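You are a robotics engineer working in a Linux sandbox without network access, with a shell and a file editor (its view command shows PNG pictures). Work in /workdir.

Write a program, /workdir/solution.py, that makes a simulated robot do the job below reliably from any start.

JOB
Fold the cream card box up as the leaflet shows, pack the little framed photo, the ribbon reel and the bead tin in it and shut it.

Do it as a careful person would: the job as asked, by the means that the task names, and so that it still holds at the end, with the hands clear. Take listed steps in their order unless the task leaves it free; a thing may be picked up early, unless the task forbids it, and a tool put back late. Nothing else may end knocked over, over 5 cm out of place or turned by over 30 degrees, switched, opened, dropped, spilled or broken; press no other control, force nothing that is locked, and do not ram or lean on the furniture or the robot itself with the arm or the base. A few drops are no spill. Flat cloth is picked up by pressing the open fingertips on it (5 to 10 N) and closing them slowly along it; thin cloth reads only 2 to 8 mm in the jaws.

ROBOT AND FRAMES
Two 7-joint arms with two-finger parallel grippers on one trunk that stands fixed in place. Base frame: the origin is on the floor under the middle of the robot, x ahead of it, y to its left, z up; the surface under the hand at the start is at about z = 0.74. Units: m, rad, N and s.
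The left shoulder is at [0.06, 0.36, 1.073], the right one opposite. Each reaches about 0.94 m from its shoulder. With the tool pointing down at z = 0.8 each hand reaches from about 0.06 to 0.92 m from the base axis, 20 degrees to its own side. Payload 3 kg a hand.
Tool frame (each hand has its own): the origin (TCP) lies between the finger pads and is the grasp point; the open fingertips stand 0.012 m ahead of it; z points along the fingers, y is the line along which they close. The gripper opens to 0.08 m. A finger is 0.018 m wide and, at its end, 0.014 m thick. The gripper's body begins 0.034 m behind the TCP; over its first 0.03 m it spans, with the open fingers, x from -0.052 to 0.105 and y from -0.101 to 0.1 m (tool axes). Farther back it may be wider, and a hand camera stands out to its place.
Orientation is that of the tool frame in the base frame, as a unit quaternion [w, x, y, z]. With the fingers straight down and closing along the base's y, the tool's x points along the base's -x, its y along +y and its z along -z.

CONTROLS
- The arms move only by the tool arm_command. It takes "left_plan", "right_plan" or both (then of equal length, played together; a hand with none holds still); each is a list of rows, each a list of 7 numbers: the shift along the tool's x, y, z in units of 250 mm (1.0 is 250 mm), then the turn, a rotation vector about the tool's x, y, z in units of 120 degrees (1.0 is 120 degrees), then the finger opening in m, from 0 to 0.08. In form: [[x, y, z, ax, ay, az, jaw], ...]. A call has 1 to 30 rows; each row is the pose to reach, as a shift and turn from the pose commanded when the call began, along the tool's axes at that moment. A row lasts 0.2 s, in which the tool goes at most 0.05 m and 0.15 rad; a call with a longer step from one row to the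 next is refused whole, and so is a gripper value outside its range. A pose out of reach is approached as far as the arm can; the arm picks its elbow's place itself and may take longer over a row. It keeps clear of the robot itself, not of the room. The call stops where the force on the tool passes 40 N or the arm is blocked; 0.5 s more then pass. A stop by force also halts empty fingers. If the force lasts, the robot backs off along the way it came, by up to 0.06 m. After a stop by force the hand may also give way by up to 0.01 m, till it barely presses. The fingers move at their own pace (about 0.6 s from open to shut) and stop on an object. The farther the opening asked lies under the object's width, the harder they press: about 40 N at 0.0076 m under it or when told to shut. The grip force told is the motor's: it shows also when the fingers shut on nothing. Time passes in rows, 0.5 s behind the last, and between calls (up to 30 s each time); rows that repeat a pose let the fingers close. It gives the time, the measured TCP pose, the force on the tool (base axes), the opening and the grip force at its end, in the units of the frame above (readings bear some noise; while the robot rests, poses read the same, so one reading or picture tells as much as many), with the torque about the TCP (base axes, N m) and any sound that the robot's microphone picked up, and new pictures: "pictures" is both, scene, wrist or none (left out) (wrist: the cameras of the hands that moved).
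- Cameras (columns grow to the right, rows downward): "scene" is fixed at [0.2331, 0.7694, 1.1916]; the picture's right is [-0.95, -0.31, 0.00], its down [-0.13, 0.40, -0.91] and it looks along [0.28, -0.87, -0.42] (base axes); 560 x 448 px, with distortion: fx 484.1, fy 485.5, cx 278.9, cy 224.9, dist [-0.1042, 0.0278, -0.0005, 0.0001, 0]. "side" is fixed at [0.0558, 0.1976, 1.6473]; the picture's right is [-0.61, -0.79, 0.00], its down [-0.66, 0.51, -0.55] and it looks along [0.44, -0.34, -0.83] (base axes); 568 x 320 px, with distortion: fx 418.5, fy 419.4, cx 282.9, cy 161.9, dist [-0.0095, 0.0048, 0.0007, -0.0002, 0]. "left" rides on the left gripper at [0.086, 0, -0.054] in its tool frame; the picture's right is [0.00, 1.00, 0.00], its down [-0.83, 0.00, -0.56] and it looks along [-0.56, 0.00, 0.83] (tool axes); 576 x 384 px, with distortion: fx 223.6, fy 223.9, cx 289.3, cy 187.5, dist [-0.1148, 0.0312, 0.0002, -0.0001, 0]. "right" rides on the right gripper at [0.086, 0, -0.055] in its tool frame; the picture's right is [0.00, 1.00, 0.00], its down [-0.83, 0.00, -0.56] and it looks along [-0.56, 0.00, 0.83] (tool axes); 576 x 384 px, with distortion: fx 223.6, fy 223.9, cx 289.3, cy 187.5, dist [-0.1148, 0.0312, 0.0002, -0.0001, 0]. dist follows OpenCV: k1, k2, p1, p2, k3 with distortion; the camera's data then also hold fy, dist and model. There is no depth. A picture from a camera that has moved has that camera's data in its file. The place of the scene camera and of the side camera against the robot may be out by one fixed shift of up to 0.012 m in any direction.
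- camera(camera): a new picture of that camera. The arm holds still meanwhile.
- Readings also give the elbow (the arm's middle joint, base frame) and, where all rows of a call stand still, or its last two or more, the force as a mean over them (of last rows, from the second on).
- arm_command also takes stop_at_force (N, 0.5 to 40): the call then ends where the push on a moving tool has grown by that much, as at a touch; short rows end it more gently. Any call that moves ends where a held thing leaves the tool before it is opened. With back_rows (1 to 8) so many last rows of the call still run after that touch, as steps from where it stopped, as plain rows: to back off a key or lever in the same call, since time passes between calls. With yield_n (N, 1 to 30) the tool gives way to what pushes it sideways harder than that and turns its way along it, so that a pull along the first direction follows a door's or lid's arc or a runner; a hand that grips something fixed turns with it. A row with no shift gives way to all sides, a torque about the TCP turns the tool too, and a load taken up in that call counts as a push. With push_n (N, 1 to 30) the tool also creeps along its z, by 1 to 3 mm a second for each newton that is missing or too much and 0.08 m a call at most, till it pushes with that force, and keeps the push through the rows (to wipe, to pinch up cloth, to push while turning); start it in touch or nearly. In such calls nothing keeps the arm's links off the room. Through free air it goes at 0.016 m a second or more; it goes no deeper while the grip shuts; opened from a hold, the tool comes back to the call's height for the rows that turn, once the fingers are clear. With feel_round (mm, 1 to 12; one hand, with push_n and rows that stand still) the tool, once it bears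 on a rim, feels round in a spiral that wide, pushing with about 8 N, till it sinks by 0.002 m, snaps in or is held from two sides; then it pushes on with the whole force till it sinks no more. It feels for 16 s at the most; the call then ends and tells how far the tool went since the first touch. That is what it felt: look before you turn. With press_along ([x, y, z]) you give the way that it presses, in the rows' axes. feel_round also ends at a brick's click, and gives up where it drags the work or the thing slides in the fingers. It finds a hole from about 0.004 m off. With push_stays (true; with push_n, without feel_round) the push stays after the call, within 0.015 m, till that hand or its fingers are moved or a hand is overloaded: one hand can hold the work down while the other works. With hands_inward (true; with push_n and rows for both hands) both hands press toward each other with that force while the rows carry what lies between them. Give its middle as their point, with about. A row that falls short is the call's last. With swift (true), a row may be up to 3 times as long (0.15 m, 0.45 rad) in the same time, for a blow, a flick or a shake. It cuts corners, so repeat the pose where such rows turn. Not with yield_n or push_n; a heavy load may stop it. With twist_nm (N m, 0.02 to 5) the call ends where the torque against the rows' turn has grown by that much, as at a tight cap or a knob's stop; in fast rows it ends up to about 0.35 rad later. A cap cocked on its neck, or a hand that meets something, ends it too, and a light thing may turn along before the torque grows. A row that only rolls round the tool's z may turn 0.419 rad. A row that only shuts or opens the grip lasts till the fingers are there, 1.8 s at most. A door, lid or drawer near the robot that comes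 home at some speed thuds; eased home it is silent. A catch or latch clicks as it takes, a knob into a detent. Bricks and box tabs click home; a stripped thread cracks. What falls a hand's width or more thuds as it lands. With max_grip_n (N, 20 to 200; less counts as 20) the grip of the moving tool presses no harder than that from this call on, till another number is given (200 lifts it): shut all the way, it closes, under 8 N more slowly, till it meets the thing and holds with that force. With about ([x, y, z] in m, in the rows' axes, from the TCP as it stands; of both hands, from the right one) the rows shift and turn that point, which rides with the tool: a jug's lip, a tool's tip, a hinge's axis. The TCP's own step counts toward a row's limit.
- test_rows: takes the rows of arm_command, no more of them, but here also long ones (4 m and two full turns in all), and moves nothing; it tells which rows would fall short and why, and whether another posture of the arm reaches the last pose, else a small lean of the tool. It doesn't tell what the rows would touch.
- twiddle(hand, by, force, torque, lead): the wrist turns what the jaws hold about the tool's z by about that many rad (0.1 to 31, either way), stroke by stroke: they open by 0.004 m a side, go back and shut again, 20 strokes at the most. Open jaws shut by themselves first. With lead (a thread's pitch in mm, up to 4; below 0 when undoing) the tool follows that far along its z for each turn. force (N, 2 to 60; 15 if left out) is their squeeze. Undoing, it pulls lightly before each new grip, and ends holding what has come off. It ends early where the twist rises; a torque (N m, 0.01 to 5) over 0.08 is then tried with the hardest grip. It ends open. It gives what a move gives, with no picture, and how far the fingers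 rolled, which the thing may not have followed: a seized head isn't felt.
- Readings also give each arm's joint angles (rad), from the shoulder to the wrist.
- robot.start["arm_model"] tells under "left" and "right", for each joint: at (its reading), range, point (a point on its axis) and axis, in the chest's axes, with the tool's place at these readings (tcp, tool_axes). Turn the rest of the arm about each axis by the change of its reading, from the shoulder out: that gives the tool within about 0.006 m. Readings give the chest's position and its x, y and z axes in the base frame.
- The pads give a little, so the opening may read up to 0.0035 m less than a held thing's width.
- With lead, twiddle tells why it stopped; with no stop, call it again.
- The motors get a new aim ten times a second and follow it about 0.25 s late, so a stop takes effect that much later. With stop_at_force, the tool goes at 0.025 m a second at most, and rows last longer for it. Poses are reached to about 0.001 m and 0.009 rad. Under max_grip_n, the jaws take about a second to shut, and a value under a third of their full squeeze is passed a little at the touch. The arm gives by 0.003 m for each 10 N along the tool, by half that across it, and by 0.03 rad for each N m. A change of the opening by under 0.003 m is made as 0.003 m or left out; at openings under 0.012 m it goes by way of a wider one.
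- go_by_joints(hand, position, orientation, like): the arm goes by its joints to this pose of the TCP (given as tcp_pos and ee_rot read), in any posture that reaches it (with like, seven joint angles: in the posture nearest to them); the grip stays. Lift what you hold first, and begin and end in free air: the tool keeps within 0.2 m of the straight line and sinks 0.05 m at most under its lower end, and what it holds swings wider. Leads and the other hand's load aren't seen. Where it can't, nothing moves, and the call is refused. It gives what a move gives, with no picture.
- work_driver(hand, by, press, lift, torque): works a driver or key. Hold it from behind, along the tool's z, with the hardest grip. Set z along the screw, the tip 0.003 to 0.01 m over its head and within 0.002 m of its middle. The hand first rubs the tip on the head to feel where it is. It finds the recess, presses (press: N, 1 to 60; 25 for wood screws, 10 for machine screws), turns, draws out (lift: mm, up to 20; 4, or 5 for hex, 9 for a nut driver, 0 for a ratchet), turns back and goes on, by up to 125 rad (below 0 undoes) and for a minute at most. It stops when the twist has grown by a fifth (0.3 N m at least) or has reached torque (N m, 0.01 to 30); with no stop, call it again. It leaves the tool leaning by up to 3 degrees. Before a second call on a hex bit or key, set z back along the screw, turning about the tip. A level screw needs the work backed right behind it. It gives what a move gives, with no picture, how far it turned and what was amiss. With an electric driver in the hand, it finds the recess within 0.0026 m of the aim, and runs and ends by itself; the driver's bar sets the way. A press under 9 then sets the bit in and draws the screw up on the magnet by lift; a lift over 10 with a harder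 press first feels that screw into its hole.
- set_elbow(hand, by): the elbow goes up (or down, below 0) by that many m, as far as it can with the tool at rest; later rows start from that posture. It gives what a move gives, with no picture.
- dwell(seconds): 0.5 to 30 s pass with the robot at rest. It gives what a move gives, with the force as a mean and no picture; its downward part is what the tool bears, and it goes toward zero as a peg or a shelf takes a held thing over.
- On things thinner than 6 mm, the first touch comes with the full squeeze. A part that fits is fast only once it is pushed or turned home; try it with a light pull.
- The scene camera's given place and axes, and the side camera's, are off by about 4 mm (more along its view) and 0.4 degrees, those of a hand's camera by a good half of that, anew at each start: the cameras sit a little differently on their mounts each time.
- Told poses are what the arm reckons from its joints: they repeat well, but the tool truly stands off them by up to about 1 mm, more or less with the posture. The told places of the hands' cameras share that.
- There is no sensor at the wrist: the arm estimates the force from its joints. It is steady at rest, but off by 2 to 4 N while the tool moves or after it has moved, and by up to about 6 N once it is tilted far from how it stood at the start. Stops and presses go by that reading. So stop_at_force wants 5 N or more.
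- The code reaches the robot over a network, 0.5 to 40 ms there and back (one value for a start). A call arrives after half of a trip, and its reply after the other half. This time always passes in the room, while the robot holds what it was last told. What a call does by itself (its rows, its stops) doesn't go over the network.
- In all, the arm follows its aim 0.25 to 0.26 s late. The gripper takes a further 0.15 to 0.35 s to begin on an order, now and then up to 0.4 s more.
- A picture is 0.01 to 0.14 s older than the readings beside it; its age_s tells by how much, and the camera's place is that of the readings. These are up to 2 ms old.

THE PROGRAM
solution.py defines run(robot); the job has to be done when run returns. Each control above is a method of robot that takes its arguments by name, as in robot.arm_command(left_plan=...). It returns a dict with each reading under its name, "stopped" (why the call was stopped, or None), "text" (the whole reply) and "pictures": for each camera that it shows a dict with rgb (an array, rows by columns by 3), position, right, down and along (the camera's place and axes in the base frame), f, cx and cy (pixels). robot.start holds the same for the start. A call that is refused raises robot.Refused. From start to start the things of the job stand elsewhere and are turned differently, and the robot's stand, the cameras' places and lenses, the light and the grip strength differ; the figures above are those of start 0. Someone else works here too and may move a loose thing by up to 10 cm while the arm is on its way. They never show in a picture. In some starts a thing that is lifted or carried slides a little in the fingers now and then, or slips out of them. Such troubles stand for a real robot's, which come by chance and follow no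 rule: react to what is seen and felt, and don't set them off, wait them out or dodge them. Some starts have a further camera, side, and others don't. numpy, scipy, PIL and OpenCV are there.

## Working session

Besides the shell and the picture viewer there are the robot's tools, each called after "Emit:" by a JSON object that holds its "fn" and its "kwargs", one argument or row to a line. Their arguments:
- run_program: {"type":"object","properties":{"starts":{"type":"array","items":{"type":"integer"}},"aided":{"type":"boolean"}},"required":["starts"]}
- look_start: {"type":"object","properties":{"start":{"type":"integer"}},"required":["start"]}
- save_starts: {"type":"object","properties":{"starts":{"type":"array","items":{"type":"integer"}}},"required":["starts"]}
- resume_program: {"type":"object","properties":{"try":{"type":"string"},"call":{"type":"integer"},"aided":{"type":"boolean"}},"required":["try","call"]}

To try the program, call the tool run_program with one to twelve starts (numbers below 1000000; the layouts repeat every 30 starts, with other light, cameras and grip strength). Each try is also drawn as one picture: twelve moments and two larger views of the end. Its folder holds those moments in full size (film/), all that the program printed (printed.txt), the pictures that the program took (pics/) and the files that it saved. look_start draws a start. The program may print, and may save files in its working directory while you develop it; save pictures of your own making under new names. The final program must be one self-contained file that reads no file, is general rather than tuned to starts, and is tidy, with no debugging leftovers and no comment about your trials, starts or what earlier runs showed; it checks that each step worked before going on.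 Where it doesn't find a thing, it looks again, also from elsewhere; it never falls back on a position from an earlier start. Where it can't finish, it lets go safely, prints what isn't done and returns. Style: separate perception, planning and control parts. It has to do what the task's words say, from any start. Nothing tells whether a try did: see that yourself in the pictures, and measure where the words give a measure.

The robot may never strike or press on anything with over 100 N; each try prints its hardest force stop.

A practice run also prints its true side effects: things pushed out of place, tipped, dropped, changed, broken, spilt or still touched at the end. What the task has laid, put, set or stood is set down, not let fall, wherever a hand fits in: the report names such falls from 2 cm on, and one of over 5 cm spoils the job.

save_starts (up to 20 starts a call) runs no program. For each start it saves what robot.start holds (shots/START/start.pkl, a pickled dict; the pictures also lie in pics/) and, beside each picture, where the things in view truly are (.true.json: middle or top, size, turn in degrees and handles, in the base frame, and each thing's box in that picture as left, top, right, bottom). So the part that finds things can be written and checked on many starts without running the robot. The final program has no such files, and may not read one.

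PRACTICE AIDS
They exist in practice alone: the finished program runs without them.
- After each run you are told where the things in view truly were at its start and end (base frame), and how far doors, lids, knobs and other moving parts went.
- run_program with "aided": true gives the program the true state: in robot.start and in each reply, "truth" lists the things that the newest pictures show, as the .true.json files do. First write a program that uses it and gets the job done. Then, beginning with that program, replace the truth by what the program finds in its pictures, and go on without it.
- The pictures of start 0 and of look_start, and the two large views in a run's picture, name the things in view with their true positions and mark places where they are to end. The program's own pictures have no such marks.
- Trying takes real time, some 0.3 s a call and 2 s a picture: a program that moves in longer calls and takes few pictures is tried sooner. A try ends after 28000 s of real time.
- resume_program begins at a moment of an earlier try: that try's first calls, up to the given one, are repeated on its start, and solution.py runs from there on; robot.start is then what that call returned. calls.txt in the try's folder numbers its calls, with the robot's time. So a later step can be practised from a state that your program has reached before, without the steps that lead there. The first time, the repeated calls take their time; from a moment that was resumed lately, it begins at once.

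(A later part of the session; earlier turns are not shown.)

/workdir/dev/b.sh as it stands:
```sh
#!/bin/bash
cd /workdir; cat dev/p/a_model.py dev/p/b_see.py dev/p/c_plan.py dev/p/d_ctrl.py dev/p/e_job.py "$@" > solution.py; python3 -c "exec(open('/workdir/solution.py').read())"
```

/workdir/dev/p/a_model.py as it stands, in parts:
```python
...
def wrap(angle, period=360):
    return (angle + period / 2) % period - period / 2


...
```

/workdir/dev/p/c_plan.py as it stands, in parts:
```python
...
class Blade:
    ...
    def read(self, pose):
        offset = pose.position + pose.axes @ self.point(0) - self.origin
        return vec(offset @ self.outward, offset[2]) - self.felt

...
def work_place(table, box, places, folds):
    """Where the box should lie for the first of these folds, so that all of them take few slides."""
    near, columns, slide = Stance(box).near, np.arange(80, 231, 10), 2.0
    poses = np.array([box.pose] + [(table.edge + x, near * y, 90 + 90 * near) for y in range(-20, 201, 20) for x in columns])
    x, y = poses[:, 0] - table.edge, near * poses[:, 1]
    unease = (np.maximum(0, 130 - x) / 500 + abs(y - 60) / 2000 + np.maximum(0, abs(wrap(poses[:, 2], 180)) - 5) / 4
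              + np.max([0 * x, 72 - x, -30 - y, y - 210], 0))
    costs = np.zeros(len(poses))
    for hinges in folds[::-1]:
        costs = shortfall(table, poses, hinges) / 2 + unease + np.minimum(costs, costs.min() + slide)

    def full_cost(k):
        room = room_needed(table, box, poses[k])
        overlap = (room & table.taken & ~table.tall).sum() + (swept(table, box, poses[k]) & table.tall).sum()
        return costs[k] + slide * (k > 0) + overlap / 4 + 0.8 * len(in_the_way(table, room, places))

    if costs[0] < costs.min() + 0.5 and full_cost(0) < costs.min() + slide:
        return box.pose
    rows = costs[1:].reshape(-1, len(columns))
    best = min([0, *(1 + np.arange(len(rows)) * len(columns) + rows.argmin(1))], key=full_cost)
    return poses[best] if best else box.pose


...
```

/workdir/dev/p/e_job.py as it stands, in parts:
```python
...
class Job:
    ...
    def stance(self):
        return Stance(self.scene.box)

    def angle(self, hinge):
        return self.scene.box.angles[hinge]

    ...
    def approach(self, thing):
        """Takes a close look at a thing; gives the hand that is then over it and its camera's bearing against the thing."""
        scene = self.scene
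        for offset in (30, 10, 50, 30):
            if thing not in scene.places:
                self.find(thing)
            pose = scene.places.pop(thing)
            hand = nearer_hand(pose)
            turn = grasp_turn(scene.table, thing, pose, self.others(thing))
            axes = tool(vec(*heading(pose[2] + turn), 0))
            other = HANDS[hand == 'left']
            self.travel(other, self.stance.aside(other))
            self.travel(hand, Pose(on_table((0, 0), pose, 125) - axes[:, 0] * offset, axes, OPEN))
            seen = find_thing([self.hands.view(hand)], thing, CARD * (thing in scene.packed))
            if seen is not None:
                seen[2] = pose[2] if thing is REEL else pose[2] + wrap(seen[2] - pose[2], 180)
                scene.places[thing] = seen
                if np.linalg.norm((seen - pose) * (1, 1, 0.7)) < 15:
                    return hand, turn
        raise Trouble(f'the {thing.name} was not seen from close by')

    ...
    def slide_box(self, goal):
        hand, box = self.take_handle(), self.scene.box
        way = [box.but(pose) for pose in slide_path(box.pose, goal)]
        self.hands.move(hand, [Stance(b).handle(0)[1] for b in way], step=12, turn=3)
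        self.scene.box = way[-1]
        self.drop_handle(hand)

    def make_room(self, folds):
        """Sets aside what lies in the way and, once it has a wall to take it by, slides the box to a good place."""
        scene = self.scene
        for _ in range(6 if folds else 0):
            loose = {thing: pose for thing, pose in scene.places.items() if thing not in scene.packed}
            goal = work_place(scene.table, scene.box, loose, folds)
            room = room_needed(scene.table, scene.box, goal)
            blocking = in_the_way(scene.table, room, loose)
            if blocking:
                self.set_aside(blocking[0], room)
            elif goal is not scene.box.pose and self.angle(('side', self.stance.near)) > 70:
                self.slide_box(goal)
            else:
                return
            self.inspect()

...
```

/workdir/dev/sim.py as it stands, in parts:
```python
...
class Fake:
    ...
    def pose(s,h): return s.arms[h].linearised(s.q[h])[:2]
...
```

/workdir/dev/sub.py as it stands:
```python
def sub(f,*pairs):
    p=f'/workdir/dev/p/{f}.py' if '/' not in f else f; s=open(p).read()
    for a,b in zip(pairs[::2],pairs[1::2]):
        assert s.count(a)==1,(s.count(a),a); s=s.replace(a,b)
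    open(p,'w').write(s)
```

```bash
cd /workdir && cat dev/p/d_ctrl.py; cat dev/hook.py; cat dev/res.sh; cat dev/simall.sh
```

```text
# ======================================================================================
# Control
# ======================================================================================

ELBOW_SWING = {'left': 30, 'right': 38}
EASY_JOINTS = vec(-0.9, 0.7, 1.3, 2.3, -1.0, 0.9, -0.7)


class Arm:
    """Kinematics of one arm (joints in rad), and balls that fill its links."""

    def __init__(self, model, chest, chest_axes):
        axes, chest = np.array(chest_axes).T, np.array(chest) * 1000
        self.rest, self.limits = np.array(model['at']), np.array(model['range'])
        self.points = np.array(model['point']) @ axes.T * 1000 + chest
        self.hinges = np.array(model['axis']) @ axes.T
        self.hinges /= np.linalg.norm(self.hinges, axis=1, keepdims=True)
        self.tcp, self.tool = axes @ model['tcp'] * 1000 + chest, axes @ np.array(model['tool_axes']).T
        shoulder, upper, elbow, wrist = self.points[[0, 2, 3, 5]]
        forward = self.hinges[4] * np.sign(self.hinges[4] @ (wrist - elbow))
        balls = [(2, upper, 65), (2, (shoulder + upper) / 2, 65), (5, wrist, 52), (5, (wrist + self.tcp - self.tool[:, 2] * 227) / 2, 47)]
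        balls += [(3, elbow + self.hinges[3] * side, 58) for side in (-58, 0, 58)]
        balls += [(4, wrist + self.hinges[5] * side - forward * back, radius) for side, back, radius in (
            (82, 0, 50), (85, 60, 40), (80, 110, 35), (50, 160, 40), (0, 220, 60), (0, 280, 60))]
        balls += [(5, self.tcp - self.tool[:, 2] * back, 46) for back in (245, 207, 170)]
        hand = [(0, 0, -130, 45), (60, 0, -130, 28), (88, 0, -55, 22), (-35, 0, -66, 19)]
        hand += [(0, y, z, 32) for y in (-72, -36, 0, 36, 72) for z in (-62, -90)]
        balls += [(6, self.tcp + self.tool @ ball[:3], ball[3]) for ball in hand]
        self.links, self.middles, self.radii = (np.array(column) for column in zip(*balls))

    def frames(self, joints):
        turns, shifts = [np.eye(3)], [np.zeros(3)]
        for turn, point in zip(Rotation.from_rotvec(self.hinges * (joints - self.rest)[:, None]).as_matrix(), self.points):
            shifts.append(shifts[-1] + turns[-1] @ (point - turn @ point))
            turns.append(turns[-1] @ turn)
        return np.array(turns[1:]), np.array(shifts[1:])

    def balls(self, joints):
        turns, shifts = self.frames(joints)
        return np.einsum('nij,nj->ni', turns[self.links], self.middles) + shifts[self.links]

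    def linearised(self, joints):
        """The tool's place and axes, its Jacobian (m, rad), and the places of the joints."""
        turns, shifts = self.frames(joints)
        tcp, hinges = turns[6] @ self.tcp + shifts[6], np.einsum('nij,nj->ni', turns, self.hinges)
        points = np.einsum('nij,nj->ni', turns, self.points) + shifts
        return tcp, turns[6] @ self.tool, np.r_[np.cross(hinges, tcp - points).T / 1000, hinges.T], points

    def follow(self, joints, pose):
        """The joints after a short step to a pose by the least motion."""
        for _ in range(3):
            tcp, axes, jacobian, _ = self.linearised(joints)
            miss = np.r_[(pose.position - tcp) / 1000, Rotation.from_matrix(pose.axes @ axes.T).as_rotvec()]
            joints = joints + jacobian.T @ np.linalg.solve(jacobian @ jacobian.T + 1e-5 * np.eye(6), miss)
        return joints

    def ease(self, joints):
        """1 or more in an easy posture, 0 at a joint's end or where the arm loses a way to move."""
        spare = min((joints - self.limits[:, 0]).min(), (self.limits[:, 1] - joints).min())
        return min(spare / 0.25, np.linalg.svd(self.linearised(joints)[2], compute_uv=False)[-1] / 0.1)

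    def swing(self, joints):
        """How far the elbow is swung outward from straight up, about the line from shoulder to wrist."""
        shoulder, elbow, wrist = self.linearised(joints)[3][[0, 3, 5]]
        line = (wrist - shoulder) / np.linalg.norm(wrist - shoulder)
        up = Z - line * line[2]
        out = np.cross(up, line) * np.sign(shoulder[1])
        return np.degrees(np.arctan2((elbow - shoulder) @ out, (elbow - shoulder) @ up))

    def swung(self, joints, pose, swing):
        for _ in range(60):
            miss = swing - self.swing(joints)
            if abs(miss) < 0.5:
                break
            idle = np.linalg.svd(self.linearised(joints)[2])[2][-1]
            rate = (self.swing(joints + idle * 1e-3) - self.swing(joints)) / 1e-3
            joints = self.follow(joints + idle * np.clip(miss / rate, -0.15, 0.15), pose)
        return joints


def turn_between(a, b):
    return Rotation.from_matrix(a.T @ b).as_rotvec()


def attitude(hand, axes):
    """Tool axes as a lean and a bearing of the camera; the bearing never passes the wrist's dead zone."""
    pivot = np.cross(-Z, axes[:, 2])
    lean = pivot / (np.linalg.norm(pivot) + 1e-12) * np.arctan2(np.linalg.norm(pivot), -axes[2, 2])
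    x, y, _ = Rotation.from_rotvec(-lean).apply(axes[:, 0])
    side = 1 if hand == 'left' else -1
    return np.r_[np.degrees(lean), side * (wrap(side * np.degrees(np.arctan2(y, x)) - 99) + 99)]


def in_steps(hand, start, way, step, turn):
    rows = []
    for goal in way:
        a, b = attitude(hand, start.axes), attitude(hand, goal.axes)
        angle = 0.6 * np.linalg.norm((b - a)[:3]) + 0.75 * np.linalg.norm(b - a)
        count = int(max(np.linalg.norm(goal.position - start.position) / step, angle / turn) - 1e-6) + 1
        for t in np.arange(1, count + 1) / count:
            *lean, bearing = a + (b - a) * t
            axes = Rotation.from_rotvec(np.radians(lean)).as_matrix() @ tool(vec(*heading(bearing), 0))
            rows.append(Pose(start.position + (goal.position - start.position) * t, axes, goal.jaw))
        start = goal
    return rows


class Hands:
    """Moves the two hands through poses, keeps the arms apart, and takes their cameras' pictures."""

    def __init__(self, robot):
        self.robot, self.state, self.clicks = robot, dict(robot.start), 0
        self.arms = {hand: Arm(self.state['arm_model'][hand], self.state['chest position'], self.state['chest axes'])
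                     for hand in HANDS}
        self.aim = {hand: self.measured(hand) for hand in HANDS}
        self.cameras = {hand: Camera() for hand in HANDS}
        self.wall = -615.0                # how far to the right the room is known to be free

    def call(self, control, **arguments):
        try:
            reply = getattr(self.robot, control)(**arguments)
        except self.robot.Refused as refusal:
            raise Trouble(f'{control} was refused: {refusal}')
        self.state.update(reply)
        self.clicks += sum(line.count('click') for line in reply['text'].splitlines() if line.startswith('heard'))
        return reply

    def measured(self, hand):
        w, x, y, z = self.state[hand + '_ee_rot']
        return Pose(np.array(self.state[hand + '_tcp_pos']) * 1000, Rotation.from_quat((x, y, z, w)).as_matrix(),
                    float(np.clip(self.state[hand + '_width'] * 1000, 0, OPEN)))

    def force(self, hand):
        return np.array(self.state[hand + '_contact_force'])

    def joints(self):
        return {hand: np.array(self.state[hand + '_joint angles']) for hand in HANDS}

    def gap(self, joints):
        left, right = (self.arms[hand].balls(joints[hand]) for hand in HANDS)
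        radii = self.arms['left'].radii[:, None] + self.arms['right'].radii
        return (np.linalg.norm(left[:, None] - right, axis=2) - radii).min()

    def clearance(self, joints):
        """The least gap between the arms, or between the right arm and the wall less a margin."""
        arm = self.arms['right']
        return min(self.gap(joints), (arm.balls(joints['right'])[:, 1] - arm.radii).min() - self.wall - 12)

    def foresee(self, rows, joints):
        """The joints of both arms after each row."""
        course = []
        for poses in zip(*rows.values()):
            joints = {**joints, **{hand: self.arms[hand].follow(joints[hand], pose) for hand, pose in zip(rows, poses)}}
            course.append(joints)
        return course

    def flight(self, hand, joints):
        """The joints of both arms while one goes straight to these."""
        now = self.joints()
        return [{**now, hand: now[hand] + (joints - now[hand]) * t} for t in np.linspace(0.1, 1, 10)]

    def check_apart(self, course):
        if min(map(self.clearance, course)) < min(-4.0, self.clearance(self.joints()) - 2):
            raise Trouble('the arms would touch each other or the wall')

    def plan(self, hand, rows):
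        start = self.aim[hand]
        return [[*map(float, (row.position - start.position) @ start.axes / 250),
                 *map(float, np.degrees(turn_between(start.axes, row.axes)) / 120),
                 float(np.clip(row.jaw, 0, OPEN)) / 1000] for row in rows]

    def move_both(self, ways, step=45.0, turn=6.3, trim=False, touch=None, sliding=False, resumed=False):
        """Plays a way of poses for one hand or each; a slow one is resumed once if a jolt stops it.

        With trim the way ends in free air, and what the hand is then off is allowed for in later moves.
        With touch it is given up at a push of so many newtons. With sliding, card may slip from the jaws."""
        rows = {hand: in_steps(hand, self.aim[hand], way, step, turn) for hand, way in ways.items()}
        count = max(map(len, rows.values()))
        rows = {hand: way + way[-1:] * (count - len(way)) for hand, way in rows.items()}
        done = 0
        while done < count:
            end = done + 1
            while end < min(count, done + 30) and all(
                    np.linalg.norm(turn_between(self.aim[hand].axes, rows[hand][end].axes)) < 2 for hand in rows):
                end += 1
            part = {hand: way[done:end] for hand, way in rows.items()}
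            self.check_apart(self.foresee(part, self.joints()))
            reply = self.call('arm_command', pictures='none', **({'stop_at_force': touch} if touch else {}),
                              **{hand + '_plan': self.plan(hand, way) for hand, way in part.items()})
            slip, jolt = (re.search(r'row (\d+) \((\w+).*' + why, reply['stopped'] or '') for why in ('held thing left', 'passed its limit'))
            short = False
            for hand, way in part.items():
                goal, now = way[-1], self.measured(hand)
                miss, twist = now.position - goal.position, turn_between(goal.axes, now.axes)
                if reply['stopped'] or hand + ' hand out of reach' in reply['text']:
                    goal = now._replace(jaw=goal.jaw)
                    short |= np.linalg.norm(miss) > 6 or np.linalg.norm(twist) > 0.08
                elif trim and end == count:
                    share = max(0.4, 1 - 0.7 / (np.linalg.norm(miss) + 1e-6))
                    goal = Pose(goal.position + share * miss, goal.axes @ Rotation.from_rotvec(0.3 * twist).as_matrix(), goal.jaw)
                self.aim[hand] = goal
            if sliding and slip:
                end = done + int(slip[1])
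            elif jolt and jolt[2] in rows and step <= 6 and not (touch or resumed):
                rest = {hand: way[done + int(jolt[1]) - 1:] for hand, way in rows.items()}
                return self.move_both(rest, step, turn, trim, sliding=sliding, resumed=True)
            elif reply['stopped'] or short:
                raise Trouble(reply['stopped'] or 'a pose is out of reach')
            done = end

    def move(self, hand, way, **options):
        self.move_both({hand: list(way)}, **options)

    def feel(self, hand, goal, force):
        """Goes slowly to a goal, but stops at a touch of this force; tells whether there was one."""
        try:
            self.move(hand, [goal], step=5, touch=force)
        except Trouble:
            return True
        return False

    def grip(self, hand, jaw):
        """Opens or shuts the jaws where they are, and gives the width they come to."""
        self.move(hand, [self.aim[hand]._replace(jaw=jaw)] * 5, sliding=True)
        return self.measured(hand).jaw

    def wait(self, seconds):
        self.call('dwell', seconds=seconds)

    def posture(self, hand, pose, way):
        """The joints for a pose from which the way that follows is easy and clear of the other arm."""
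        arm, usual = self.arms[hand], EASY_JOINTS
        for row in in_steps(hand, Pose(*arm.linearised(usual)[:2], 0), [pose], 120, 25):
            usual = arm.swung(arm.follow(usual, row), row, ELBOW_SWING[hand])
        rows, options = {hand: in_steps(hand, pose, [pose, *way], 45, 12)}, []
        for change in (0, 10, -10, 20, -20, 30, -30, -40, -50):
            joints = arm.swung(usual, pose, ELBOW_SWING[hand] + change)
            course = self.foresee(rows, {**self.joints(), hand: joints})
            score = min(1, *(arm.ease(j[hand]) for j in course), *((self.clearance(j) + 2) / 12 for j in course),
                        *((self.clearance(j) + 4) / 2 for j in self.flight(hand, joints)[2:]))
            options.append((score - abs(change) / 300, joints))
            if score == 1:
                break
        return max(options, key=lambda option: option[0])[1]

    def fly(self, hand, goal, way=()):
        """Goes through free air by the joints, into a good posture for the way that follows."""
        joints = self.posture(hand, goal, way)
        if abs(joints - self.joints()[hand]).max() < 0.15:
            return
        self.check_apart(self.flight(hand, joints))
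        x, y, z, w = Rotation.from_matrix(goal.axes).as_quat().tolist()
        reply = self.call('go_by_joints', hand=hand, position=(goal.position / 1000).tolist(), orientation=[w, x, y, z],
                          like=joints.tolist())
        self.aim[hand] = self.measured(hand)._replace(jaw=self.aim[hand].jaw)
        if reply['stopped']:
            raise Trouble(reply['stopped'])

    def solids(self, hand):
        """The two fingers and the gripper's body, each as the corners of a convex solid."""
        pose = self.measured(hand)
        finger = [(pose.jaw / 2 + y, z) for y, z in ((-2, 14), (15, 14), (-2, -14), (6, -40), (34, -34))]
        solids = [[(x, s * y, z) for x in (-12, 12) for y, z in finger] for s in (1, -1)]
        solids.append(list(itertools.product((-33, 33), (-110, 110), (-33, -60))))
        return [np.array(solid) @ pose.axes.T + pose.position for solid in solids]

    def view(self, hand):
        other = HANDS[hand == 'left']
        picture = self.call('camera', camera=hand)['pictures'][hand]
        balls = zip(self.arms[other].balls(self.joints()[other]), self.arms[other].radii + 14)
        return View(picture, self.cameras[hand], self.solids(hand) + self.solids(other)[:2], balls)




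# ---- DEV HOOK ----
import traceback, pickle, base64, zlib, time as _time
np.set_printoptions(precision=1, suppress=True, linewidth=200)
_SHORT = {'right side': ('side', 1), 'left side': ('side', -1), 'right front ear': ('front ear', 1), 'left front ear': ('front ear', -1),
          'right back ear': ('back ear', 1), 'left back ear': ('back ear', -1), 'front wall': 'front wall', 'wall top': 'wall top',
          'inner wall': 'inner wall', 'back wall': 'back wall', 'lid': 'lid', 'lid flap': 'flap', 'right lid wing': ('wing', 1), 'left lid wing': ('wing', -1)}
_AB = dict(zip(_SHORT.values(), 'Rs Ls RFe LFe RBe LBe F T I B L Fl Rw Lw'.split()))
_D = dict(n=0, T={}, gap=999, last=0, k=0, cpu=_time.process_time())
import builtins
QUIET = 1
def print(*a):
    with open('log.txt', 'a') as f: builtins.print(*a, file=f)
    if not QUIET or str(a[0]).startswith(('Trying', 'Giving', 'The ', 'Traceback')): builtins.print(*[str(x)[:(1500 if 'Traceback' in str(x) else 170)] for x in a])
_call = Hands.call
def _hcall(self, control, **a):
    r = _call(self, control, **a)
    _D['n'] += 1; _D['hand'] = a.get('camera')
    if control != 'camera': _D['last'] = _D['n']; _D['T'] = {}
    tr = r.get('truth')
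    if isinstance(tr, dict): tr = tr.get('things')
    if control == 'camera':
        for t in tr or []: _D['T'][t['name']] = t
    _D['gap'] = min(_D['gap'], self.gap(self.joints()))
    ex = [l for l in r['text'].split('\n') if not l.startswith(('left_', 'right_', 'chest', 'clock', 'left joints allow', 'right joints allow', 'stops so far', 'truth'))]
    if ex and control in ('arm_command', 'dwell'): print('   !', _D['n'], ' | '.join(ex)[:200])
    return r
Hands.call = _hcall
def _report(job, tag):
    T, sc = _D['T'], job.scene
    s = f"[{_D['n']} t={job.hands.state['clock']:.0f} cpu={_time.process_time()-_D['cpu']:.0f}] {tag} box={sc.box.pose}"
    b = T.get('cream card box')
    if b and not sc.box.tipped:
        s += f" err={vec(sc.box.pose[0]-b['centre'][0]*1000, sc.box.pose[1]-b['centre'][1]*1000, wrap(sc.box.pose[2]-b['yaw']))}"
    for k, h in _SHORT.items():
        t = T.get('cream card box ' + k)
        now = (round(sc.box.angles[h]), t and round(t['now'])); was = _D.setdefault('was', {}).get(h, (0, 0))
        if abs(now[0] - was[0]) > 2.5 or (t and abs(now[1] - (was[1] or 0)) > 2.5 and now[1] > -5): _D['was'][h] = (now[0], now[1] if t else was[1]); s += f" {_AB[h]}={sc.box.angles[h]:.0f}" + (f"/{t['now']:.0f}" if t else '')
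    if _D['gap'] < 15: s += f" GAP {_D['gap']:.0f}"
    for th in THINGS:
        t = T.get(th.name)
        if t:
            c = np.array(t['centre']) * 1000; was = _D.setdefault('things', {}).get(th.name)
            if was is not None and np.linalg.norm(c - was) > 3: s += f" {th.name.split()[-1]}->{c.round().astype(int)}" + (f"tilt{t['tilt']}" if t.get('tilt') else '') + (f"e{np.linalg.norm(sc.places[th][:2] - c[:2]):.0f}" if th in sc.places else '?')
            _D['things'][th.name] = c
    _D['gap'] = 999
    print(s)
def _state(job):
    sc = job.scene
    return dict(box=(sc.box.pose, sc.box.angles, sc.box.tipped), places={t.name: p for t, p in sc.places.items()}, packed=[t.name for t in sc.packed],
                table=dict(sc.table.__dict__), cams={h: c.__dict__ for h, c in job.hands.cameras.items()}, aim={h: tuple(p) for h, p in job.hands.aim.items()},
                start={k: job.hands.state[k] for k in ('arm_model', 'chest position', 'chest axes')}, call=_D['last'], k=_D['k'],
                job={k: v for k, v in job.__dict__.items() if k not in ('hands', 'scene', 'rivals')})
_vinit = View.__init__
def _hvinit(self, picture, camera, solids=(), balls=()):
    balls = list(balls); pickle.dump((_D['n'], _D['hand'], solids, balls), open('masks.pkl', 'ab')); _vinit(self, picture, camera, solids, balls)
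View.__init__ = _hvinit
_fit = fit_box
def fit_box(*a, **k):
    f = _fit(*a, **k); _D['fit'] = (f.support, round(f.share, 2)); return f
_follow = Scene.follow_box
def _hfollow(self, views, doubtful=(), rivals=()):
    b = self.box; r = _follow(self, views, doubtful, rivals)
    pickle.dump(dict(n=_D['n'], k=_D['k'], count=len(views), box=(b.pose, b.angles, b.tipped), doubtful=list(doubtful), rivals=[(x.pose, x.angles, x.tipped) for x in rivals],
                     ok=r, truth=dict(_D['T']), after=(self.box.pose, self.box.angles, self.box.tipped)), open('follows.pkl', 'ab'))
    if not r: print('   follow failed', _D['n'], _D['fit'])
    return r
Scene.follow_box = _hfollow
_insp = Job.inspect
def _hinsp(self, *a, **k):
    r = _insp(self, *a, **k); _report(self, f"inspect {_D['fit']}"); return r
Job.inspect = _hinsp
_conf = Job.confirm
def _hconf(self, *a, **k):
    try: return _conf(self, *a, **k)
    finally: _report(self, f"  confirm {_D['fit']}") if VERBOSE else 0
Job.confirm = _hconf
_surv = Job.survey
def _hsurv(self):
    if RESUME:
        st = RESUME; sc = self.scene
        sc.box = Box(*st['box']); by = {t.name: t for t in THINGS}
        sc.places = {by[n]: p for n, p in st['places'].items()}; sc.packed = {by[n] for n in st['packed']}
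        sc.table = Table.__new__(Table); sc.table.__dict__.update(st['table'])
        for h in HANDS: self.hands.cameras[h].__dict__.update(st['cams'][h]); self.hands.aim[h] = Pose(*st['aim'][h])
        self.__dict__.update(st['job']); t = sc.table; self.hands.wall = min(-600, t.points[t.top & (t.points[..., 0] < t.edge + 250), 1].min()); self.hands.clicks = 2 * (st['k'] > 8); _D['n'] = _D['last'] = st['call']
        return
    _surv(self); _report(self, f"survey {_D['fit']}")
    print('   edge', self.scene.table.edge, self.hands.wall, 'things', {t.name[-5:]: p for t, p in self.scene.places.items()}, 'cam', [c.error for c in self.hands.cameras.values()])
Job.survey = _hsurv
_carry = Job.carry_out
def _hcarry(self, what, *a):
    _D['k'] += 1
    if RESUME and _D['k'] < RESUME['k']: return
    pickle.dump(_state(self), open(f"state{_D['k']}.pkl", 'wb'))
    if STOP and _D['k'] >= STOP: raise SystemExit
    print(f"== {_D['k']} {what.what} (call {_D['last']})")
    return _carry(self, what, *a)
Job.carry_out = _hcarry
_tinit = Trouble.__init__
def _htinit(self, *a):
    _tinit(self, *a); print('   TROUBLE at', _D['n'], [f'{f.name}:{f.lineno}' for f in traceback.extract_stack()[:-1] if not f.name.startswith('_')][-5:])
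Trouble.__init__ = _htinit
RESUME = None; STOP = 0; VERBOSE = 0
def run(robot):
    if RESUME: robot.start.update({k: v for k, v in RESUME['start'].items()})
    try: Job(robot).run()
    except SystemExit: pass
    except Exception: print(traceback.format_exc())
#!/bin/bash
# res.sh RUN K [STOP] [extra files]
cd /workdir; f=runs/$1/state$2.pkl
python3 - "$f" "${3:-0}" <<'PY' > /tmp/res.py
import sys,pickle,base64,zlib
b=open(sys.argv[1],'rb').read(); print(f"RESUME = pickle.loads(zlib.decompress(base64.b64decode({base64.b64encode(zlib.compress(b))!r}))); STOP = {sys.argv[2]}")
print(sys.argv[1],'call',pickle.loads(b)['call'],file=sys.stderr)
PY
set -- "${@:4}"
bash dev/b.sh dev/hook.py /tmp/res.py "$@"
cd /workdir; export OMP_NUM_THREADS=1 OPENBLAS_NUM_THREADS=1
(python3 dev/sim.py $1 > /tmp/a.txt 2>&1 & python3 dev/sim.py $2 > /tmp/b.txt 2>&1; wait); cat /tmp/a.txt /tmp/b.txt | grep -v "^The box" | cut -c1-170 | head -100
```

```bash
cd /workdir && cat dev/p/b_see.py
```

```text
# ======================================================================================
# Perception
# ======================================================================================

# By brightness: how much higher log(R/G) is on the card than on the table, and how much it rises in shade
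CARD_RED = ((130, 200, 235, 250), (0.105, 0.09, 0.07, 0.05))
SHADE_RED = ((25, 60, 110), (0.045, 0.018, 0))
CANVAS = (660, 440)


def fill_hull(image, points, value=1):
    hull = cv2.convexHull(np.round(np.clip(points, -4000, 4000) * 16).astype(np.int32))
    cv2.fillConvexPoly(image, hull, value, cv2.LINE_8, 4)


def grown(mask, cells):
    return cv2.dilate(mask.astype(np.uint8), cv2.getStructuringElement(cv2.MORPH_ELLIPSE, (2 * cells + 1,) * 2)) > 0


def lookup(image, points, outside=0):
    """Values of an image at (column, row) points."""
    u, v = np.round(points[..., 0]).astype(int), np.round(points[..., 1]).astype(int)
    inside = (u >= 0) & (v >= 0) & (u < image.shape[1]) & (v < image.shape[0])
    return np.where(inside, image[v * inside, u * inside], outside)


class Camera:
    """What has been learnt about a hand camera: the table's colour in it, and the error of its mount."""

    def __init__(self):
        self.table_colour = None
        self.error = np.zeros(7)          # turn and shift in its own axes; swelling of outlines in pixels

    def learn_colour(self, red, blue):
        """The table is the greenest large surface in sight."""
        counts, edges = np.histogram(red, 120, (-0.3, 0.3))
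        counts = gaussian_filter1d(counts.astype(float), 1.5)
        first = np.argmax(counts > 0.25 * counts.max())
        level = edges[first + np.argmax(counts[first:first + 8])]
        near = abs(red - level) < 0.025
        self.table_colour = np.median(red[near]), np.median(blue[near])


class View:
    """One undistorted picture. card is 0 on the table and 1 on card; seen leaves out the robot itself."""

    def __init__(self, picture, camera, solids=(), balls=()):
        self.camera, self.focus = camera, picture['f']
        self.position = np.array(picture['position']) * 1000
        self.axes = np.array([picture['right'], picture['down'], picture['along']]).T
        self.centre = vec(*CANVAS) / 2
        lens = np.array([[picture['f'], 0, picture['cx']], [0, picture.get('fy', self.focus), picture['cy']], [0, 0, 1]])
        ideal = np.array([[self.focus, 0, self.centre[0]], [0, self.focus, self.centre[1]], [0, 0, 1]])
        maps = cv2.initUndistortRectifyMap(lens, np.array(picture.get('dist', [0.0] * 5)), None, ideal, CANVAS, cv2.CV_32FC1)
        raw = cv2.GaussianBlur(np.asarray(picture['rgb'], np.float32), (0, 0), 0.9)
        self.rgb = cv2.remap(raw, *maps, cv2.INTER_LINEAR)
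        seen = (cv2.remap(np.ones(raw.shape[:2], np.float32), *maps, cv2.INTER_LINEAR) > 0.99).astype(np.uint8)
        for solid in solids:
            if self.in_camera(solid)[:, 2].min() > 5:
                fill_hull(seen, self.project(solid), 0)
        for middle, radius in balls:
            depth = self.in_camera(middle)[2]
            if depth > radius:
                ring = [middle + rot(self.axes @ a, t) @ self.axes @ b * radius
                        for a, b in ((X, Y), (Y, Z), (Z, X)) for t in range(0, 360, 30)]
                fill_hull(seen, self.project(np.array(ring)), 0)
        self.seen = ~grown(seen == 0, 2)
        logs = np.log(self.rgb + 4)
        red, blue = logs[..., 0] - logs[..., 1], logs[..., 2] - logs[..., 1]
        if camera.table_colour is None:
            usable = self.seen & (self.rgb.max(-1) < 248) & (self.rgb[..., 1] > 70)
            camera.learn_colour(red[usable], blue[usable])
        self.red, self.blue = red - camera.table_colour[0], blue - camera.table_colour[1]
        clipped = np.clip((self.rgb[..., 0] - 246) / 7, 0, 1)
        full = np.interp(cv2.blur(cv2.dilate(self.rgb[..., 0], np.ones((9, 9))), (7, 7)), *CARD_RED)
        self.card = np.maximum(np.clip((self.red - np.interp(self.rgb[..., 0], *SHADE_RED)) / full, 0, 1.3), clipped)
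        self.bare = self.seen & (self.card < 0.45) & (self.red > -0.07) & (abs(self.blue) < 0.2)
        coloured = np.any([thing.colour(self.red, self.blue) for thing in THINGS], 0)
        self.clear = self.seen & ~grown(coloured, 3)

    def in_camera(self, points):
        turn = Rotation.from_rotvec(np.radians(self.camera.error[:3])).as_matrix()
        return ((points - self.position) @ self.axes - self.camera.error[3:6]) @ turn

    def pixels(self, local):
        return local[..., :2] * (self.focus / np.maximum(local[..., 2:], 5.0)) + self.centre

    def project(self, points):
        return self.pixels(self.in_camera(points))

    def on_plane(self, pixels, z):
        """Where the rays through these pixels meet a level plane z above the table."""
        turn = Rotation.from_rotvec(np.radians(self.camera.error[:3])).as_matrix()
        rays = np.concatenate([(pixels - self.centre) / self.focus, np.ones_like(pixels[..., :1])], -1) @ turn.T @ self.axes.T
        origin = self.position + self.axes @ self.camera.error[3:6]
        return origin + rays * ((TABLE_Z + z - origin[2]) / np.minimum(rays[..., 2:], -1e-3))

    def keep_to(self, table):
        """Distrusts card colour that shows against anything but the table's top."""
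        grid = np.stack(np.meshgrid(np.arange(CANVAS[0]), np.arange(CANVAS[1])), -1).astype(float)
        self.clear &= self.bare | table.value(table.top, self.on_plane(grid, 0))

    def silhouette(self, box, scale=1):
        mask = np.zeros((CANVAS[1] * scale, CANVAS[0] * scale), np.uint8)
        for slab in box.placed(SLABS):
            fill_hull(mask, self.project(slab) * scale)
        return mask > 0

    def votes(self):
        """+1 where card is seen, -1 where the table is seen, 0 where the picture does not tell."""
        return np.where(self.clear, np.clip(2 * self.card - 1, -1, 1), 0).astype(np.float32)


Matches = namedtuple('Matches', 'index normal target expected')


def match_outline(view, box, reach):
    """Pairs points of the box's predicted outline with the step from card to table found across them."""
    rim = view.project(np.concatenate(box.placed(RIMS)))
    along = rim[:, 2] - rim[:, 1]
    normal = along[:, ::-1] * (1, -1) / (np.linalg.norm(along, axis=1, keepdims=True) + 1e-9)
    normal, index = np.r_[normal, -normal], np.tile(np.arange(len(rim)), 2)
    face = (np.sum((rim[index, 1] - rim[index, 0]) * normal, 1) > 0).astype(int)
    start = rim[index, face]
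    covered = view.silhouette(box, 3)
    outer = ~np.any([lookup(covered, (start + normal * d) * 3, True) for d in (0.7, 2, 4)], 0)
    outer &= lookup(covered, (start - normal * 2) * 3, False) & lookup(view.clear, start + normal * 4, False)
    outer &= lookup(view.seen, start - normal * 3, False)
    index, face, normal, start = index[outer], face[outer], normal[outer], start[outer]
    steps = np.arange(-reach - 4, reach + 4.1, 0.5)
    line = start[:, None] + normal[:, None] * steps[:, None]
    card, light = (map_coordinates(image, [line[..., 1], line[..., 0]], order=1) for image in (view.card, view.rgb[..., 1]))
    fall, lit_fall = (-2 * gaussian_filter1d(profile, 2.4, axis=1, order=1, mode='nearest') for profile in (card, card * light))
    bare_beyond = np.roll(gaussian_filter1d(card, 2, axis=1), -7, 1) < 0.5
    usable = bare_beyond & (abs(steps) <= reach) & (fall >= np.roll(fall, 1, 1)) & (fall >= np.roll(fall, -1, 1))
    usable &= np.roll(lookup(view.clear, line, False), -6, 1) & np.roll(lookup(view.seen, line, False), 4, 1)
    rows, rough = np.arange(len(index)), np.argmax(fall * usable * (1 - 0.3 * abs(steps) / reach), 1)
    found = usable[rows, rough] & (fall[rows, rough] > 0.08)
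    best = np.argmax(np.where(abs(steps - steps[rough, None]) <= 2, lit_fall, -np.inf), 1).clip(1, len(steps) - 2)
    before, peak, after = (lit_fall[rows, best + k] for k in (-1, 0, 1))
    offset = steps[best] + np.clip(0.25 * (after - before) / np.maximum(2 * peak - before - after, 1e-6), -0.5, 0.5)
    target = start + normal * offset[:, None]
    return Matches((index[found], face[found]), normal[found], target[found], len(index))


def outline_errors(view, box, matches):
    points = view.project(np.concatenate(box.placed(RIMS))[matches.index])
    return np.sum((matches.target - points) * matches.normal, 1) - view.camera.error[6]


Fit = namedtuple('Fit', 'box support share')
MOUNT_SCATTER = vec(0.3, 0.3, 0.3, 2.5, 2.5, 2.5, 0.4)


def fit_box(views, box, hinges=(), cameras=(), reaches=(12, 6, 3, 3), slack=15):
    """Fits the box's pose (within some slack), the given hinges and the given cameras' mounts to the outline in the views.

    Gives the box, the number of outline points that agree, and their share of those in sight."""
    prior = np.concatenate([box.pose, [box.angles[h] for h in hinges]] + [np.zeros(7)] * len(cameras))
    scatter = np.concatenate([(slack, slack, slack / 2), [6] * len(hinges)] + [MOUNT_SCATTER] * len(cameras))
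    values = np.concatenate([prior[:3 + len(hinges)]] + [camera.error for camera in cameras])

    def apply(v):
        for k, camera in enumerate(cameras):
            camera.error = v[3 + len(hinges) + 7 * k:][:7].copy()
        return box.but(v[:3], zip(hinges, v[3:]))

    def errors(v):
        trial = apply(v)
        return np.concatenate([outline_errors(view, trial, m) for view, m in zip(views, matches)])

    matches = [match_outline(view, box, 3) for view in views if not reaches]
    for reach in reaches:
        matches = [match_outline(view, apply(values), reach) for view in views]
        weights = np.ones(sum(len(m.target) for m in matches))
        for _ in range(2):
            values = least_squares(lambda v: np.r_[errors(v) * weights, (v - prior) / scatter], values,
                                   x_scale=scatter, max_nfev=3).x
            weights = 1 / (1 + (errors(values) / (reach / 3.5)) ** 2)
    support = int(np.sum(abs(errors(values)) < 1.3))
    return Fit(apply(values), support, support / max(1, sum(m.expected for m in matches)))


def search_box(views, box, xs, ys, yaws, count):
    """The poses of a coarse grid at which the box covers most card and has most table around it."""
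    upright = box.but((0, 0, 0))
    inner = np.concatenate(upright.placed({
        name: rim[::4, 1] + (SLABS[name].mean(0) - rim[::4, 1]) * 0.15 for name, rim in RIMS.items()}))
    shadow = np.zeros((200, 200), np.uint8)
    for slab in upright.placed(SLABS):
        fill_hull(shadow, slab[:, :2] / 4 + 100)
    around = (np.argwhere(grown(shadow, 4) & ~grown(shadow, 3))[::4, ::-1] - 100) * 4.0
    points = np.r_[inner, on_table(around, (0, 0, 0))]
    weights = np.r_[np.full(len(inner), 1 / len(inner)), np.full(len(around), -0.7 / len(around))]
    shifts = np.array([(x, y, 0) for x in xs for y in ys], float)
    scores = np.zeros((len(yaws), len(shifts)))
    for view in views:
        votes = cv2.GaussianBlur(view.votes(), (0, 0), 2.5)
        moved = view.in_camera(shifts) - view.in_camera(0 * X)
        for k, yaw in enumerate(yaws):
            local = view.in_camera(points @ rot(Z, yaw).T)
            scores[k] += lookup(votes, view.pixels(local + moved[:, None])) @ weights
    guesses = []
    for _ in range(count):
        k, j = np.unravel_index(scores.argmax(), scores.shape)
        guesses.append(box.but((*shifts[j, :2], yaws[k])))
        scores[np.ix_(abs(wrap(yaws - yaws[k])) < 25, np.linalg.norm(shifts - shifts[j], axis=1) < 60)] = -np.inf
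    return guesses


def scan_hinge(views, box, hinge, angles):
    """Of these angles of one hinge, the one that explains the views best; in doubt, the one expected."""
    scores = np.zeros(len(angles))
    for view in views:
        votes = view.votes()
        scores += [votes[view.silhouette(box.but(angles={hinge: a}))].sum() for a in angles]
    doubt = 0.05 * np.ptp(scores) + 35
    return float(angles[np.argmax(scores - doubt * abs(angles - box.angles[hinge]) / 45)])


def find_thing(views, thing, base=0.0, known=None):
    """The pose of a thing lying base above the table, from the outline of its colour; None if not in sight.

    A distant glimpse only confirms the known pose, unless it is plainly elsewhere."""
    top = footprint(thing) * (REEL_LABEL / REEL.width if thing is REEL else 1)
    top = np.c_[top, np.full(len(top), thing.height)]
    shapes = [top] if thing is REEL else [np.r_[top, top * (1, 1, 0)], np.r_[top, top * (1, 1, 0.8)]]
    directions = np.array([heading(a) for a in range(0, 360, 10)]).T
    best, least = None, 2.5
    for view in views:
        mask = (thing.colour(view.red, view.blue) & view.seen).astype(np.uint8)
        mask = cv2.morphologyEx(mask, cv2.MORPH_CLOSE, np.ones((3, 3), np.uint8))
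        for contour in cv2.findContours(mask, cv2.RETR_EXTERNAL, cv2.CHAIN_APPROX_NONE)[0]:
            pixels = contour[:, 0].astype(float)
            middle = view.on_plane(pixels.mean(0), base + thing.height)
            per_pixel = view.in_camera(middle)[2] / view.focus
            if per_pixel > 3 or not 0.3 < cv2.contourArea(cv2.convexHull(contour)) * per_pixel ** 2 / (thing.width * thing.length) < 2.5:
                continue
            extent = (pixels @ directions).max(0)
            for shape, yaw in itertools.product(shapes, (0,) if thing is REEL else (0, 60, 120)):
                fit = least_squares(lambda v: (view.project(on_table(shape, v, base)) @ directions).max(0) + v[3] - extent,
                                    (*middle[:2], yaw, 0), loss='soft_l1', max_nfev=20)
                misfit = (0.2 + np.sqrt(np.mean(fit.fun ** 2)) + 0.5 * max(0, abs(fit.x[3] + 0.5) - 1)) * per_pixel
                if misfit < least:
                    glimpse = known is not None and per_pixel > 1.4 and np.linalg.norm(fit.x[:2] - known[:2]) < 40
                    best, least = known if glimpse else fit.x[:3], misfit
    return best


def shows_at(view, thing, pose, base):
    """Whether the thing's colour fills this place and no more, even if glare or a wall spoils its outline."""
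    def cover(margin):
        mask = np.zeros(view.seen.shape, np.uint8)
        for z in (base, base + thing.height)[margin == 0:]:
            fill_hull(mask, view.project(on_table(footprint(thing, margin), pose, z)))
        return mask > 0

    coloured = (thing.colour(view.red, view.blue) & view.seen).astype(np.uint8)
    coloured = cv2.morphologyEx(coloured, cv2.MORPH_OPEN, np.ones((2, 2), np.uint8)) > 0
    inside, spread = coloured & cover(7), np.zeros(view.seen.shape, np.uint8)
    if inside.sum() < 30 or (coloured & cover(20)).sum() > 1.15 * inside.sum():
        return False
    fill_hull(spread, np.argwhere(inside)[:, ::-1])
    return spread[cover(0)].mean() > 0.5


class Table:
    """A map of the table from above: its top, its near edge, and what else stands on it."""
    CELL, CORNER, SHAPE = 4.0, vec(100, -800), (400, 260)

    def __init__(self, views, box, places):
        cells = np.stack(np.meshgrid(np.arange(self.SHAPE[1]), np.arange(self.SHAPE[0])), -1)
        self.points = cells * self.CELL + self.CORNER
        pixels = [view.project(on_table(self.points, (0, 0, 0))) for view in views]
        seen = np.any([lookup(view.seen, p, False) for view, p in zip(views, pixels)], 0)
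        bare = np.any([lookup(view.bare, p, False) for view, p in zip(views, pixels)], 0)
        bare = cv2.morphologyEx(bare.astype(np.uint8), cv2.MORPH_OPEN, np.ones((3, 3), np.uint8)) > 0
        loose = self.draw(box.placed(SLABS), 10)
        loose |= self.draw([on_table(footprint(thing), pose) for thing, pose in places.items()], 22)
        _, labels, stats, _ = cv2.connectedComponentsWithStats((bare | loose).astype(np.uint8))
        top = labels == 1 + stats[1:, cv2.CC_STAT_AREA].argmax()
        begins = (top[:, 1:] & bare[:, 1:] & ~top[:, :-1] & seen[:, :-1]).sum(0)
        self.edge = float(self.points[0, 1 + gaussian_filter1d(begins.astype(float), 1.5).argmax(), 0])
        over = self.points[..., 0] >= self.edge
        self.top = over & (cv2.morphologyEx(top.astype(np.uint8), cv2.MORPH_CLOSE, np.ones((3, 3), np.uint8)) > 0)
        self.taken = cv2.morphologyEx((over & seen & ~self.top).astype(np.uint8), cv2.MORPH_OPEN, np.ones((3, 3), np.uint8)) > 0
        _, labels, stats, _ = cv2.connectedComponentsWithStats(self.taken.astype(np.uint8))
        self.tall = (labels > 0) & (stats[:, cv2.CC_STAT_AREA] * self.CELL ** 2 > 45000)[labels]
        self.room = self.distance(self.tall)
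        self.right_end = float(self.points[self.top & (self.points[..., 0] < self.edge + 250), 1].min())

    def draw(self, outlines, margin=0):
        mask = np.zeros(self.SHAPE, np.uint8)
        for outline in outlines:
            fill_hull(mask, (outline[:, :2] - self.CORNER) / self.CELL)
        return grown(mask, int(round(margin / self.CELL)))

    def distance(self, mask):
        return cv2.distanceTransform((~mask).astype(np.uint8), cv2.DIST_L2, 5) * self.CELL

    def value(self, layer, points):
        return lookup(layer, (points[..., :2] - self.CORNER) / self.CELL, layer.dtype.type(0))


class Scene:
    """What is known of the table, the box and the things to pack."""

    def __init__(self):
        self.table = self.box = None
        self.places = {}
        self.packed = set()

    @staticmethod
    def find_blank(views):
        guesses = search_box(views, Box((0, 0, 0)), np.arange(330, 830, 16), np.arange(-320, 321, 16),
                             np.arange(0, 360, 6), 6)
        fit = max((fit_box(views, guess, reaches=(14, 7, 5)) for guess in guesses), key=lambda f: f.support)
        return fit.box if fit.support > 70 and fit.share > 0.3 else None

    def survey(self, views, box):
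        """Calibrates the cameras on the flat blank and maps the table; False if the views disagree."""
        cameras = list({id(view.camera): view.camera for view in views}.values())
        fit = fit_box(views, box, cameras=cameras, reaches=(10, 6, 4, 3))
        if min(fit_box([view], fit.box, reaches=()).share for view in views) < 0.55:
            for camera in cameras:
                camera.error[:] = 0
            return False
        self.box = fit.box
        self.follow_things(views)
        self.table = Table(views, self.box, self.places)
        return True

    def follow_box(self, views, doubtful=(), rivals=()):
        """Finds the box again, as expected or as one of the rivals, and measures the doubtful folds; False if it is not found."""
        for view in views:
            view.keep_to(self.table)
        loose = ['back wall'] if self.box.angles['back wall'] and len(views) > 1 else []
        fits = [fit_box(views, box, loose) for box in (self.box, *rivals)]
        if max(fit.share for fit in fits) < 0.85:
            (x, y, yaw), span = self.box.pose, np.arange(-144, 145, 12)
            for box in (self.box, *rivals, *[self.box.toppled()] * len(loose)):
                fits.append(fit_box(views, search_box(views, box, x + span, y + span, yaw + span / 3, 1)[0], loose))
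        box = max(fits, key=lambda fit: fit.support * (1.05 if fit is fits[0] else 1)).box
        for hinge in doubtful:
            box = box.but(angles={hinge: scan_hinge(views, box, hinge, np.arange(0, 131, 4))})
        if doubtful:
            box = fit_box(views, box, doubtful, reaches=(7, 4, 3), slack=0.02).box
        fit = fit_box(views, box, loose, reaches=(4, 3))
        if fit.support < 35 or fit.share < 0.45:
            return False
        self.box = fit.box
        return True

    def follow_things(self, views):
        """Notes the place of each thing that is in sight, and gives those."""
        found = {}
        for thing in THINGS:
            pose = find_thing(views, thing, CARD * (thing in self.packed), self.places.get(thing))
            seat = self.box.seat(thing)
            if thing in self.packed and (pose is None or np.linalg.norm((pose - seat)[:2]) < 11):
                self.places.pop(thing, None)
                if any(shows_at(view, thing, seat, CARD) for view in views):
                    pose = seat
            if pose is not None:
                found[thing] = pose
        self.places.update(found)
        return found
```

```bash
cd /workdir && python3 - <<'E'
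exec(open('dev/sub.py').read())
sub('c_plan', """    best = min([0, *(1 + np.arange(len(rows)) * len(columns) + rows.argmin(1))], key=full_cost)
    return poses[best] if best else box.pose
""", """    best = poses[min([0, *(1 + np.arange(len(rows)) * len(columns) + rows.argmin(1))], key=full_cost)]
    is_there = np.linalg.norm((best - box.pose)[:2]) < 10 and abs(wrap(best[2] - box.pose[2])) < 3
    return box.pose if is_there else best
""")
sub('e_job', """        scene = self.scene
        for _ in range(6 if folds else 0):
""", """        scene, slides = self.scene, 0
        for _ in range(6 if folds else 0):
""", """            elif goal is not scene.box.pose and self.angle(('side', self.stance.near)) > 70:
                self.slide_box(goal)
""", """            elif goal is not scene.box.pose and self.angle(('side', self.stance.near)) > 70 and slides < 2:
                slides += 1
                self.slide_box(goal)
""")
E
grep -n "== 9\|== 10\|inspect" runs/095_start77/log.txt | sed -n 8,30p | cut -c1-200; cat /tmp/trace4.py
```

```text
12:[162 t=295 cpu=38] inspect (331, 0.96) box=[449.6 -21.  179.7] err=[-0.4  0.  -0.3]
13:[187 t=348 cpu=41] inspect (358, 0.92) box=[445.7 -20.6 180.9] err=[-0.3  0.4 -0.1] Ls=86 LFe=-12/-10 LBe=-12 GAP 11
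15:[204 t=379 cpu=44] inspect (357, 0.95) box=[450.5 -19.7 179.8] err=[-0.5  0.3 -0.2]
16:[221 t=408 cpu=46] inspect (356, 0.95) box=[450.2 -20.1 179.5] err=[ 0.2 -0.1 -0.5]
17:[238 t=437 cpu=48] inspect (351, 0.94) box=[450.7 -20.6 179.8] err=[-0.3 -0.6 -0.2]
18:[257 t=477 cpu=53] inspect (342, 0.93) box=[450.5 -20.5 179.9] err=[-0.5 -0.5 -0.1] Rs=83 RBe=92
20:[276 t=520 cpu=59] inspect (343, 0.98) box=[450.5 -20.4 180. ] err=[-0.5 -0.4 -0. ] Ls=82 RBe=92/93 LBe=92
22:[295 t=564 cpu=64] inspect (318, 0.96) box=[450.4 -20.7 180. ] err=[-0.6  0.3 -0. ] RFe=90/91 LBe=92/91
24:[314 t=607 cpu=69] inspect (305, 0.98) box=[450.3 -20.7 179.9] err=[ 0.3  0.3 -0.1] LFe=90/93
26:[335 t=641 cpu=75] inspect (315, 0.98) box=[446.2 -21.8 180.6] err=[ 0.2  0.2 -0.4] Rs=87 Ls=86
28:[354 t=674 cpu=78] inspect (316, 0.97) box=[446.3 -22.  180.6] err=[ 0.3 -0.  -0.4] photo->[595 328 748]e1
29:[373 t=702 cpu=81] inspect (316, 0.98) box=[446.2 -21.8 180.6] err=[ 0.2  0.2 -0.4] reel->[436 377 749]e1
30:[390 t=734 cpu=84] inspect (316, 0.98) box=[450.2 119.4 179.7] err=[ 0.2 -0.6 -0.3]
31:[407 t=764 cpu=86] inspect (319, 0.98) box=[449.6 119.5 179.7] err=[ 0.6 -0.5 -0.3]
32:[424 t=794 cpu=88] inspect (313, 0.98) box=[449.7 118.9 179.8] err=[-0.3 -0.1 -0.2]
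33:[441 t=823 cpu=91] inspect (320, 0.99) box=[450.4 118.7 179.4] err=[ 0.4 -0.3 -0.6]
35:[480 t=912 cpu=98] inspect (329, 0.98) box=[449.2 118.1 179.3] err=[ 0.2  0.1 -0.7] Rs=90 Ls=90 LFe=90/90 F=89/90 T=85/79 I=95/100 GAP 13
36:== 9 fold the back wall (call 478)
37:[497 t=948 cpu=100] inspect (324, 0.97) box=[449.6 120.  180. ] err=[-0.4  0.  -0. ] T=85/76
38:[514 t=980 cpu=102] inspect (328, 0.96) box=[449.8 119.9 179.7] err=[-0.2 -0.1 -0.3] I=95/104
39:[531 t=1011 cpu=105] inspect (339, 0.97) box=[450.1 119.4 179.8] err=[ 0.1 -0.6 -0.2] T=85/73
40:[548 t=1043 cpu=107] inspect (331, 0.98) box=[449.8 120.  180.1] err=[-0.2 -0.   0.1] I=95/107
41:[565 t=1076 cpu=112] inspect (195, 0.56) box=[450.8 119.1 179.8] err=[-0.2  0.1 -0.2] RFe=90/88 F=89/52 T=85/45 I=95/73
_c4 = Hands.call
_J = {}
_jinit = Job.__init__
def _hj(self, r): _jinit(self, r); _J['job'] = self
Job.__init__ = _hj
def _h4(self, control, **a):
    r = _c4(self, control, **a)
    job = _J.get('job')
    if control in ('arm_command', 'dwell') and job and job.scene.box is not None:
        b = job.scene.box; s = f"{_D['n']} {control[:3]}"
        low = False
        for h in HANDS:
            m = self.measured(h)
            if m.position[2] < TABLE_Z + 130:
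                low = True
                s += f" {h[0]} {b.local(m.position)} F{self.force(h) @ b.axes} j{m.jaw:.0f}"
        if low and SHOT:
            rr = self.robot.camera(camera='scene'); T = rr.get('truth'); T = T.get('things') if isinstance(T, dict) else T
            for t in T or []:
                k = t['name'][len('cream card box '):]
                if k in ('lid', 'lid flap', 'back wall', 'wall top') and 'now' in t: s += f" {k}={t['now']:.0f}"
                if t['name'] == 'cream card box': s += f" box{b.local(np.array(t['centre'])*1000)[:2]}"
        if low: builtins.print(s)
    return r
Hands.call = _h4
SHOT = 1
```

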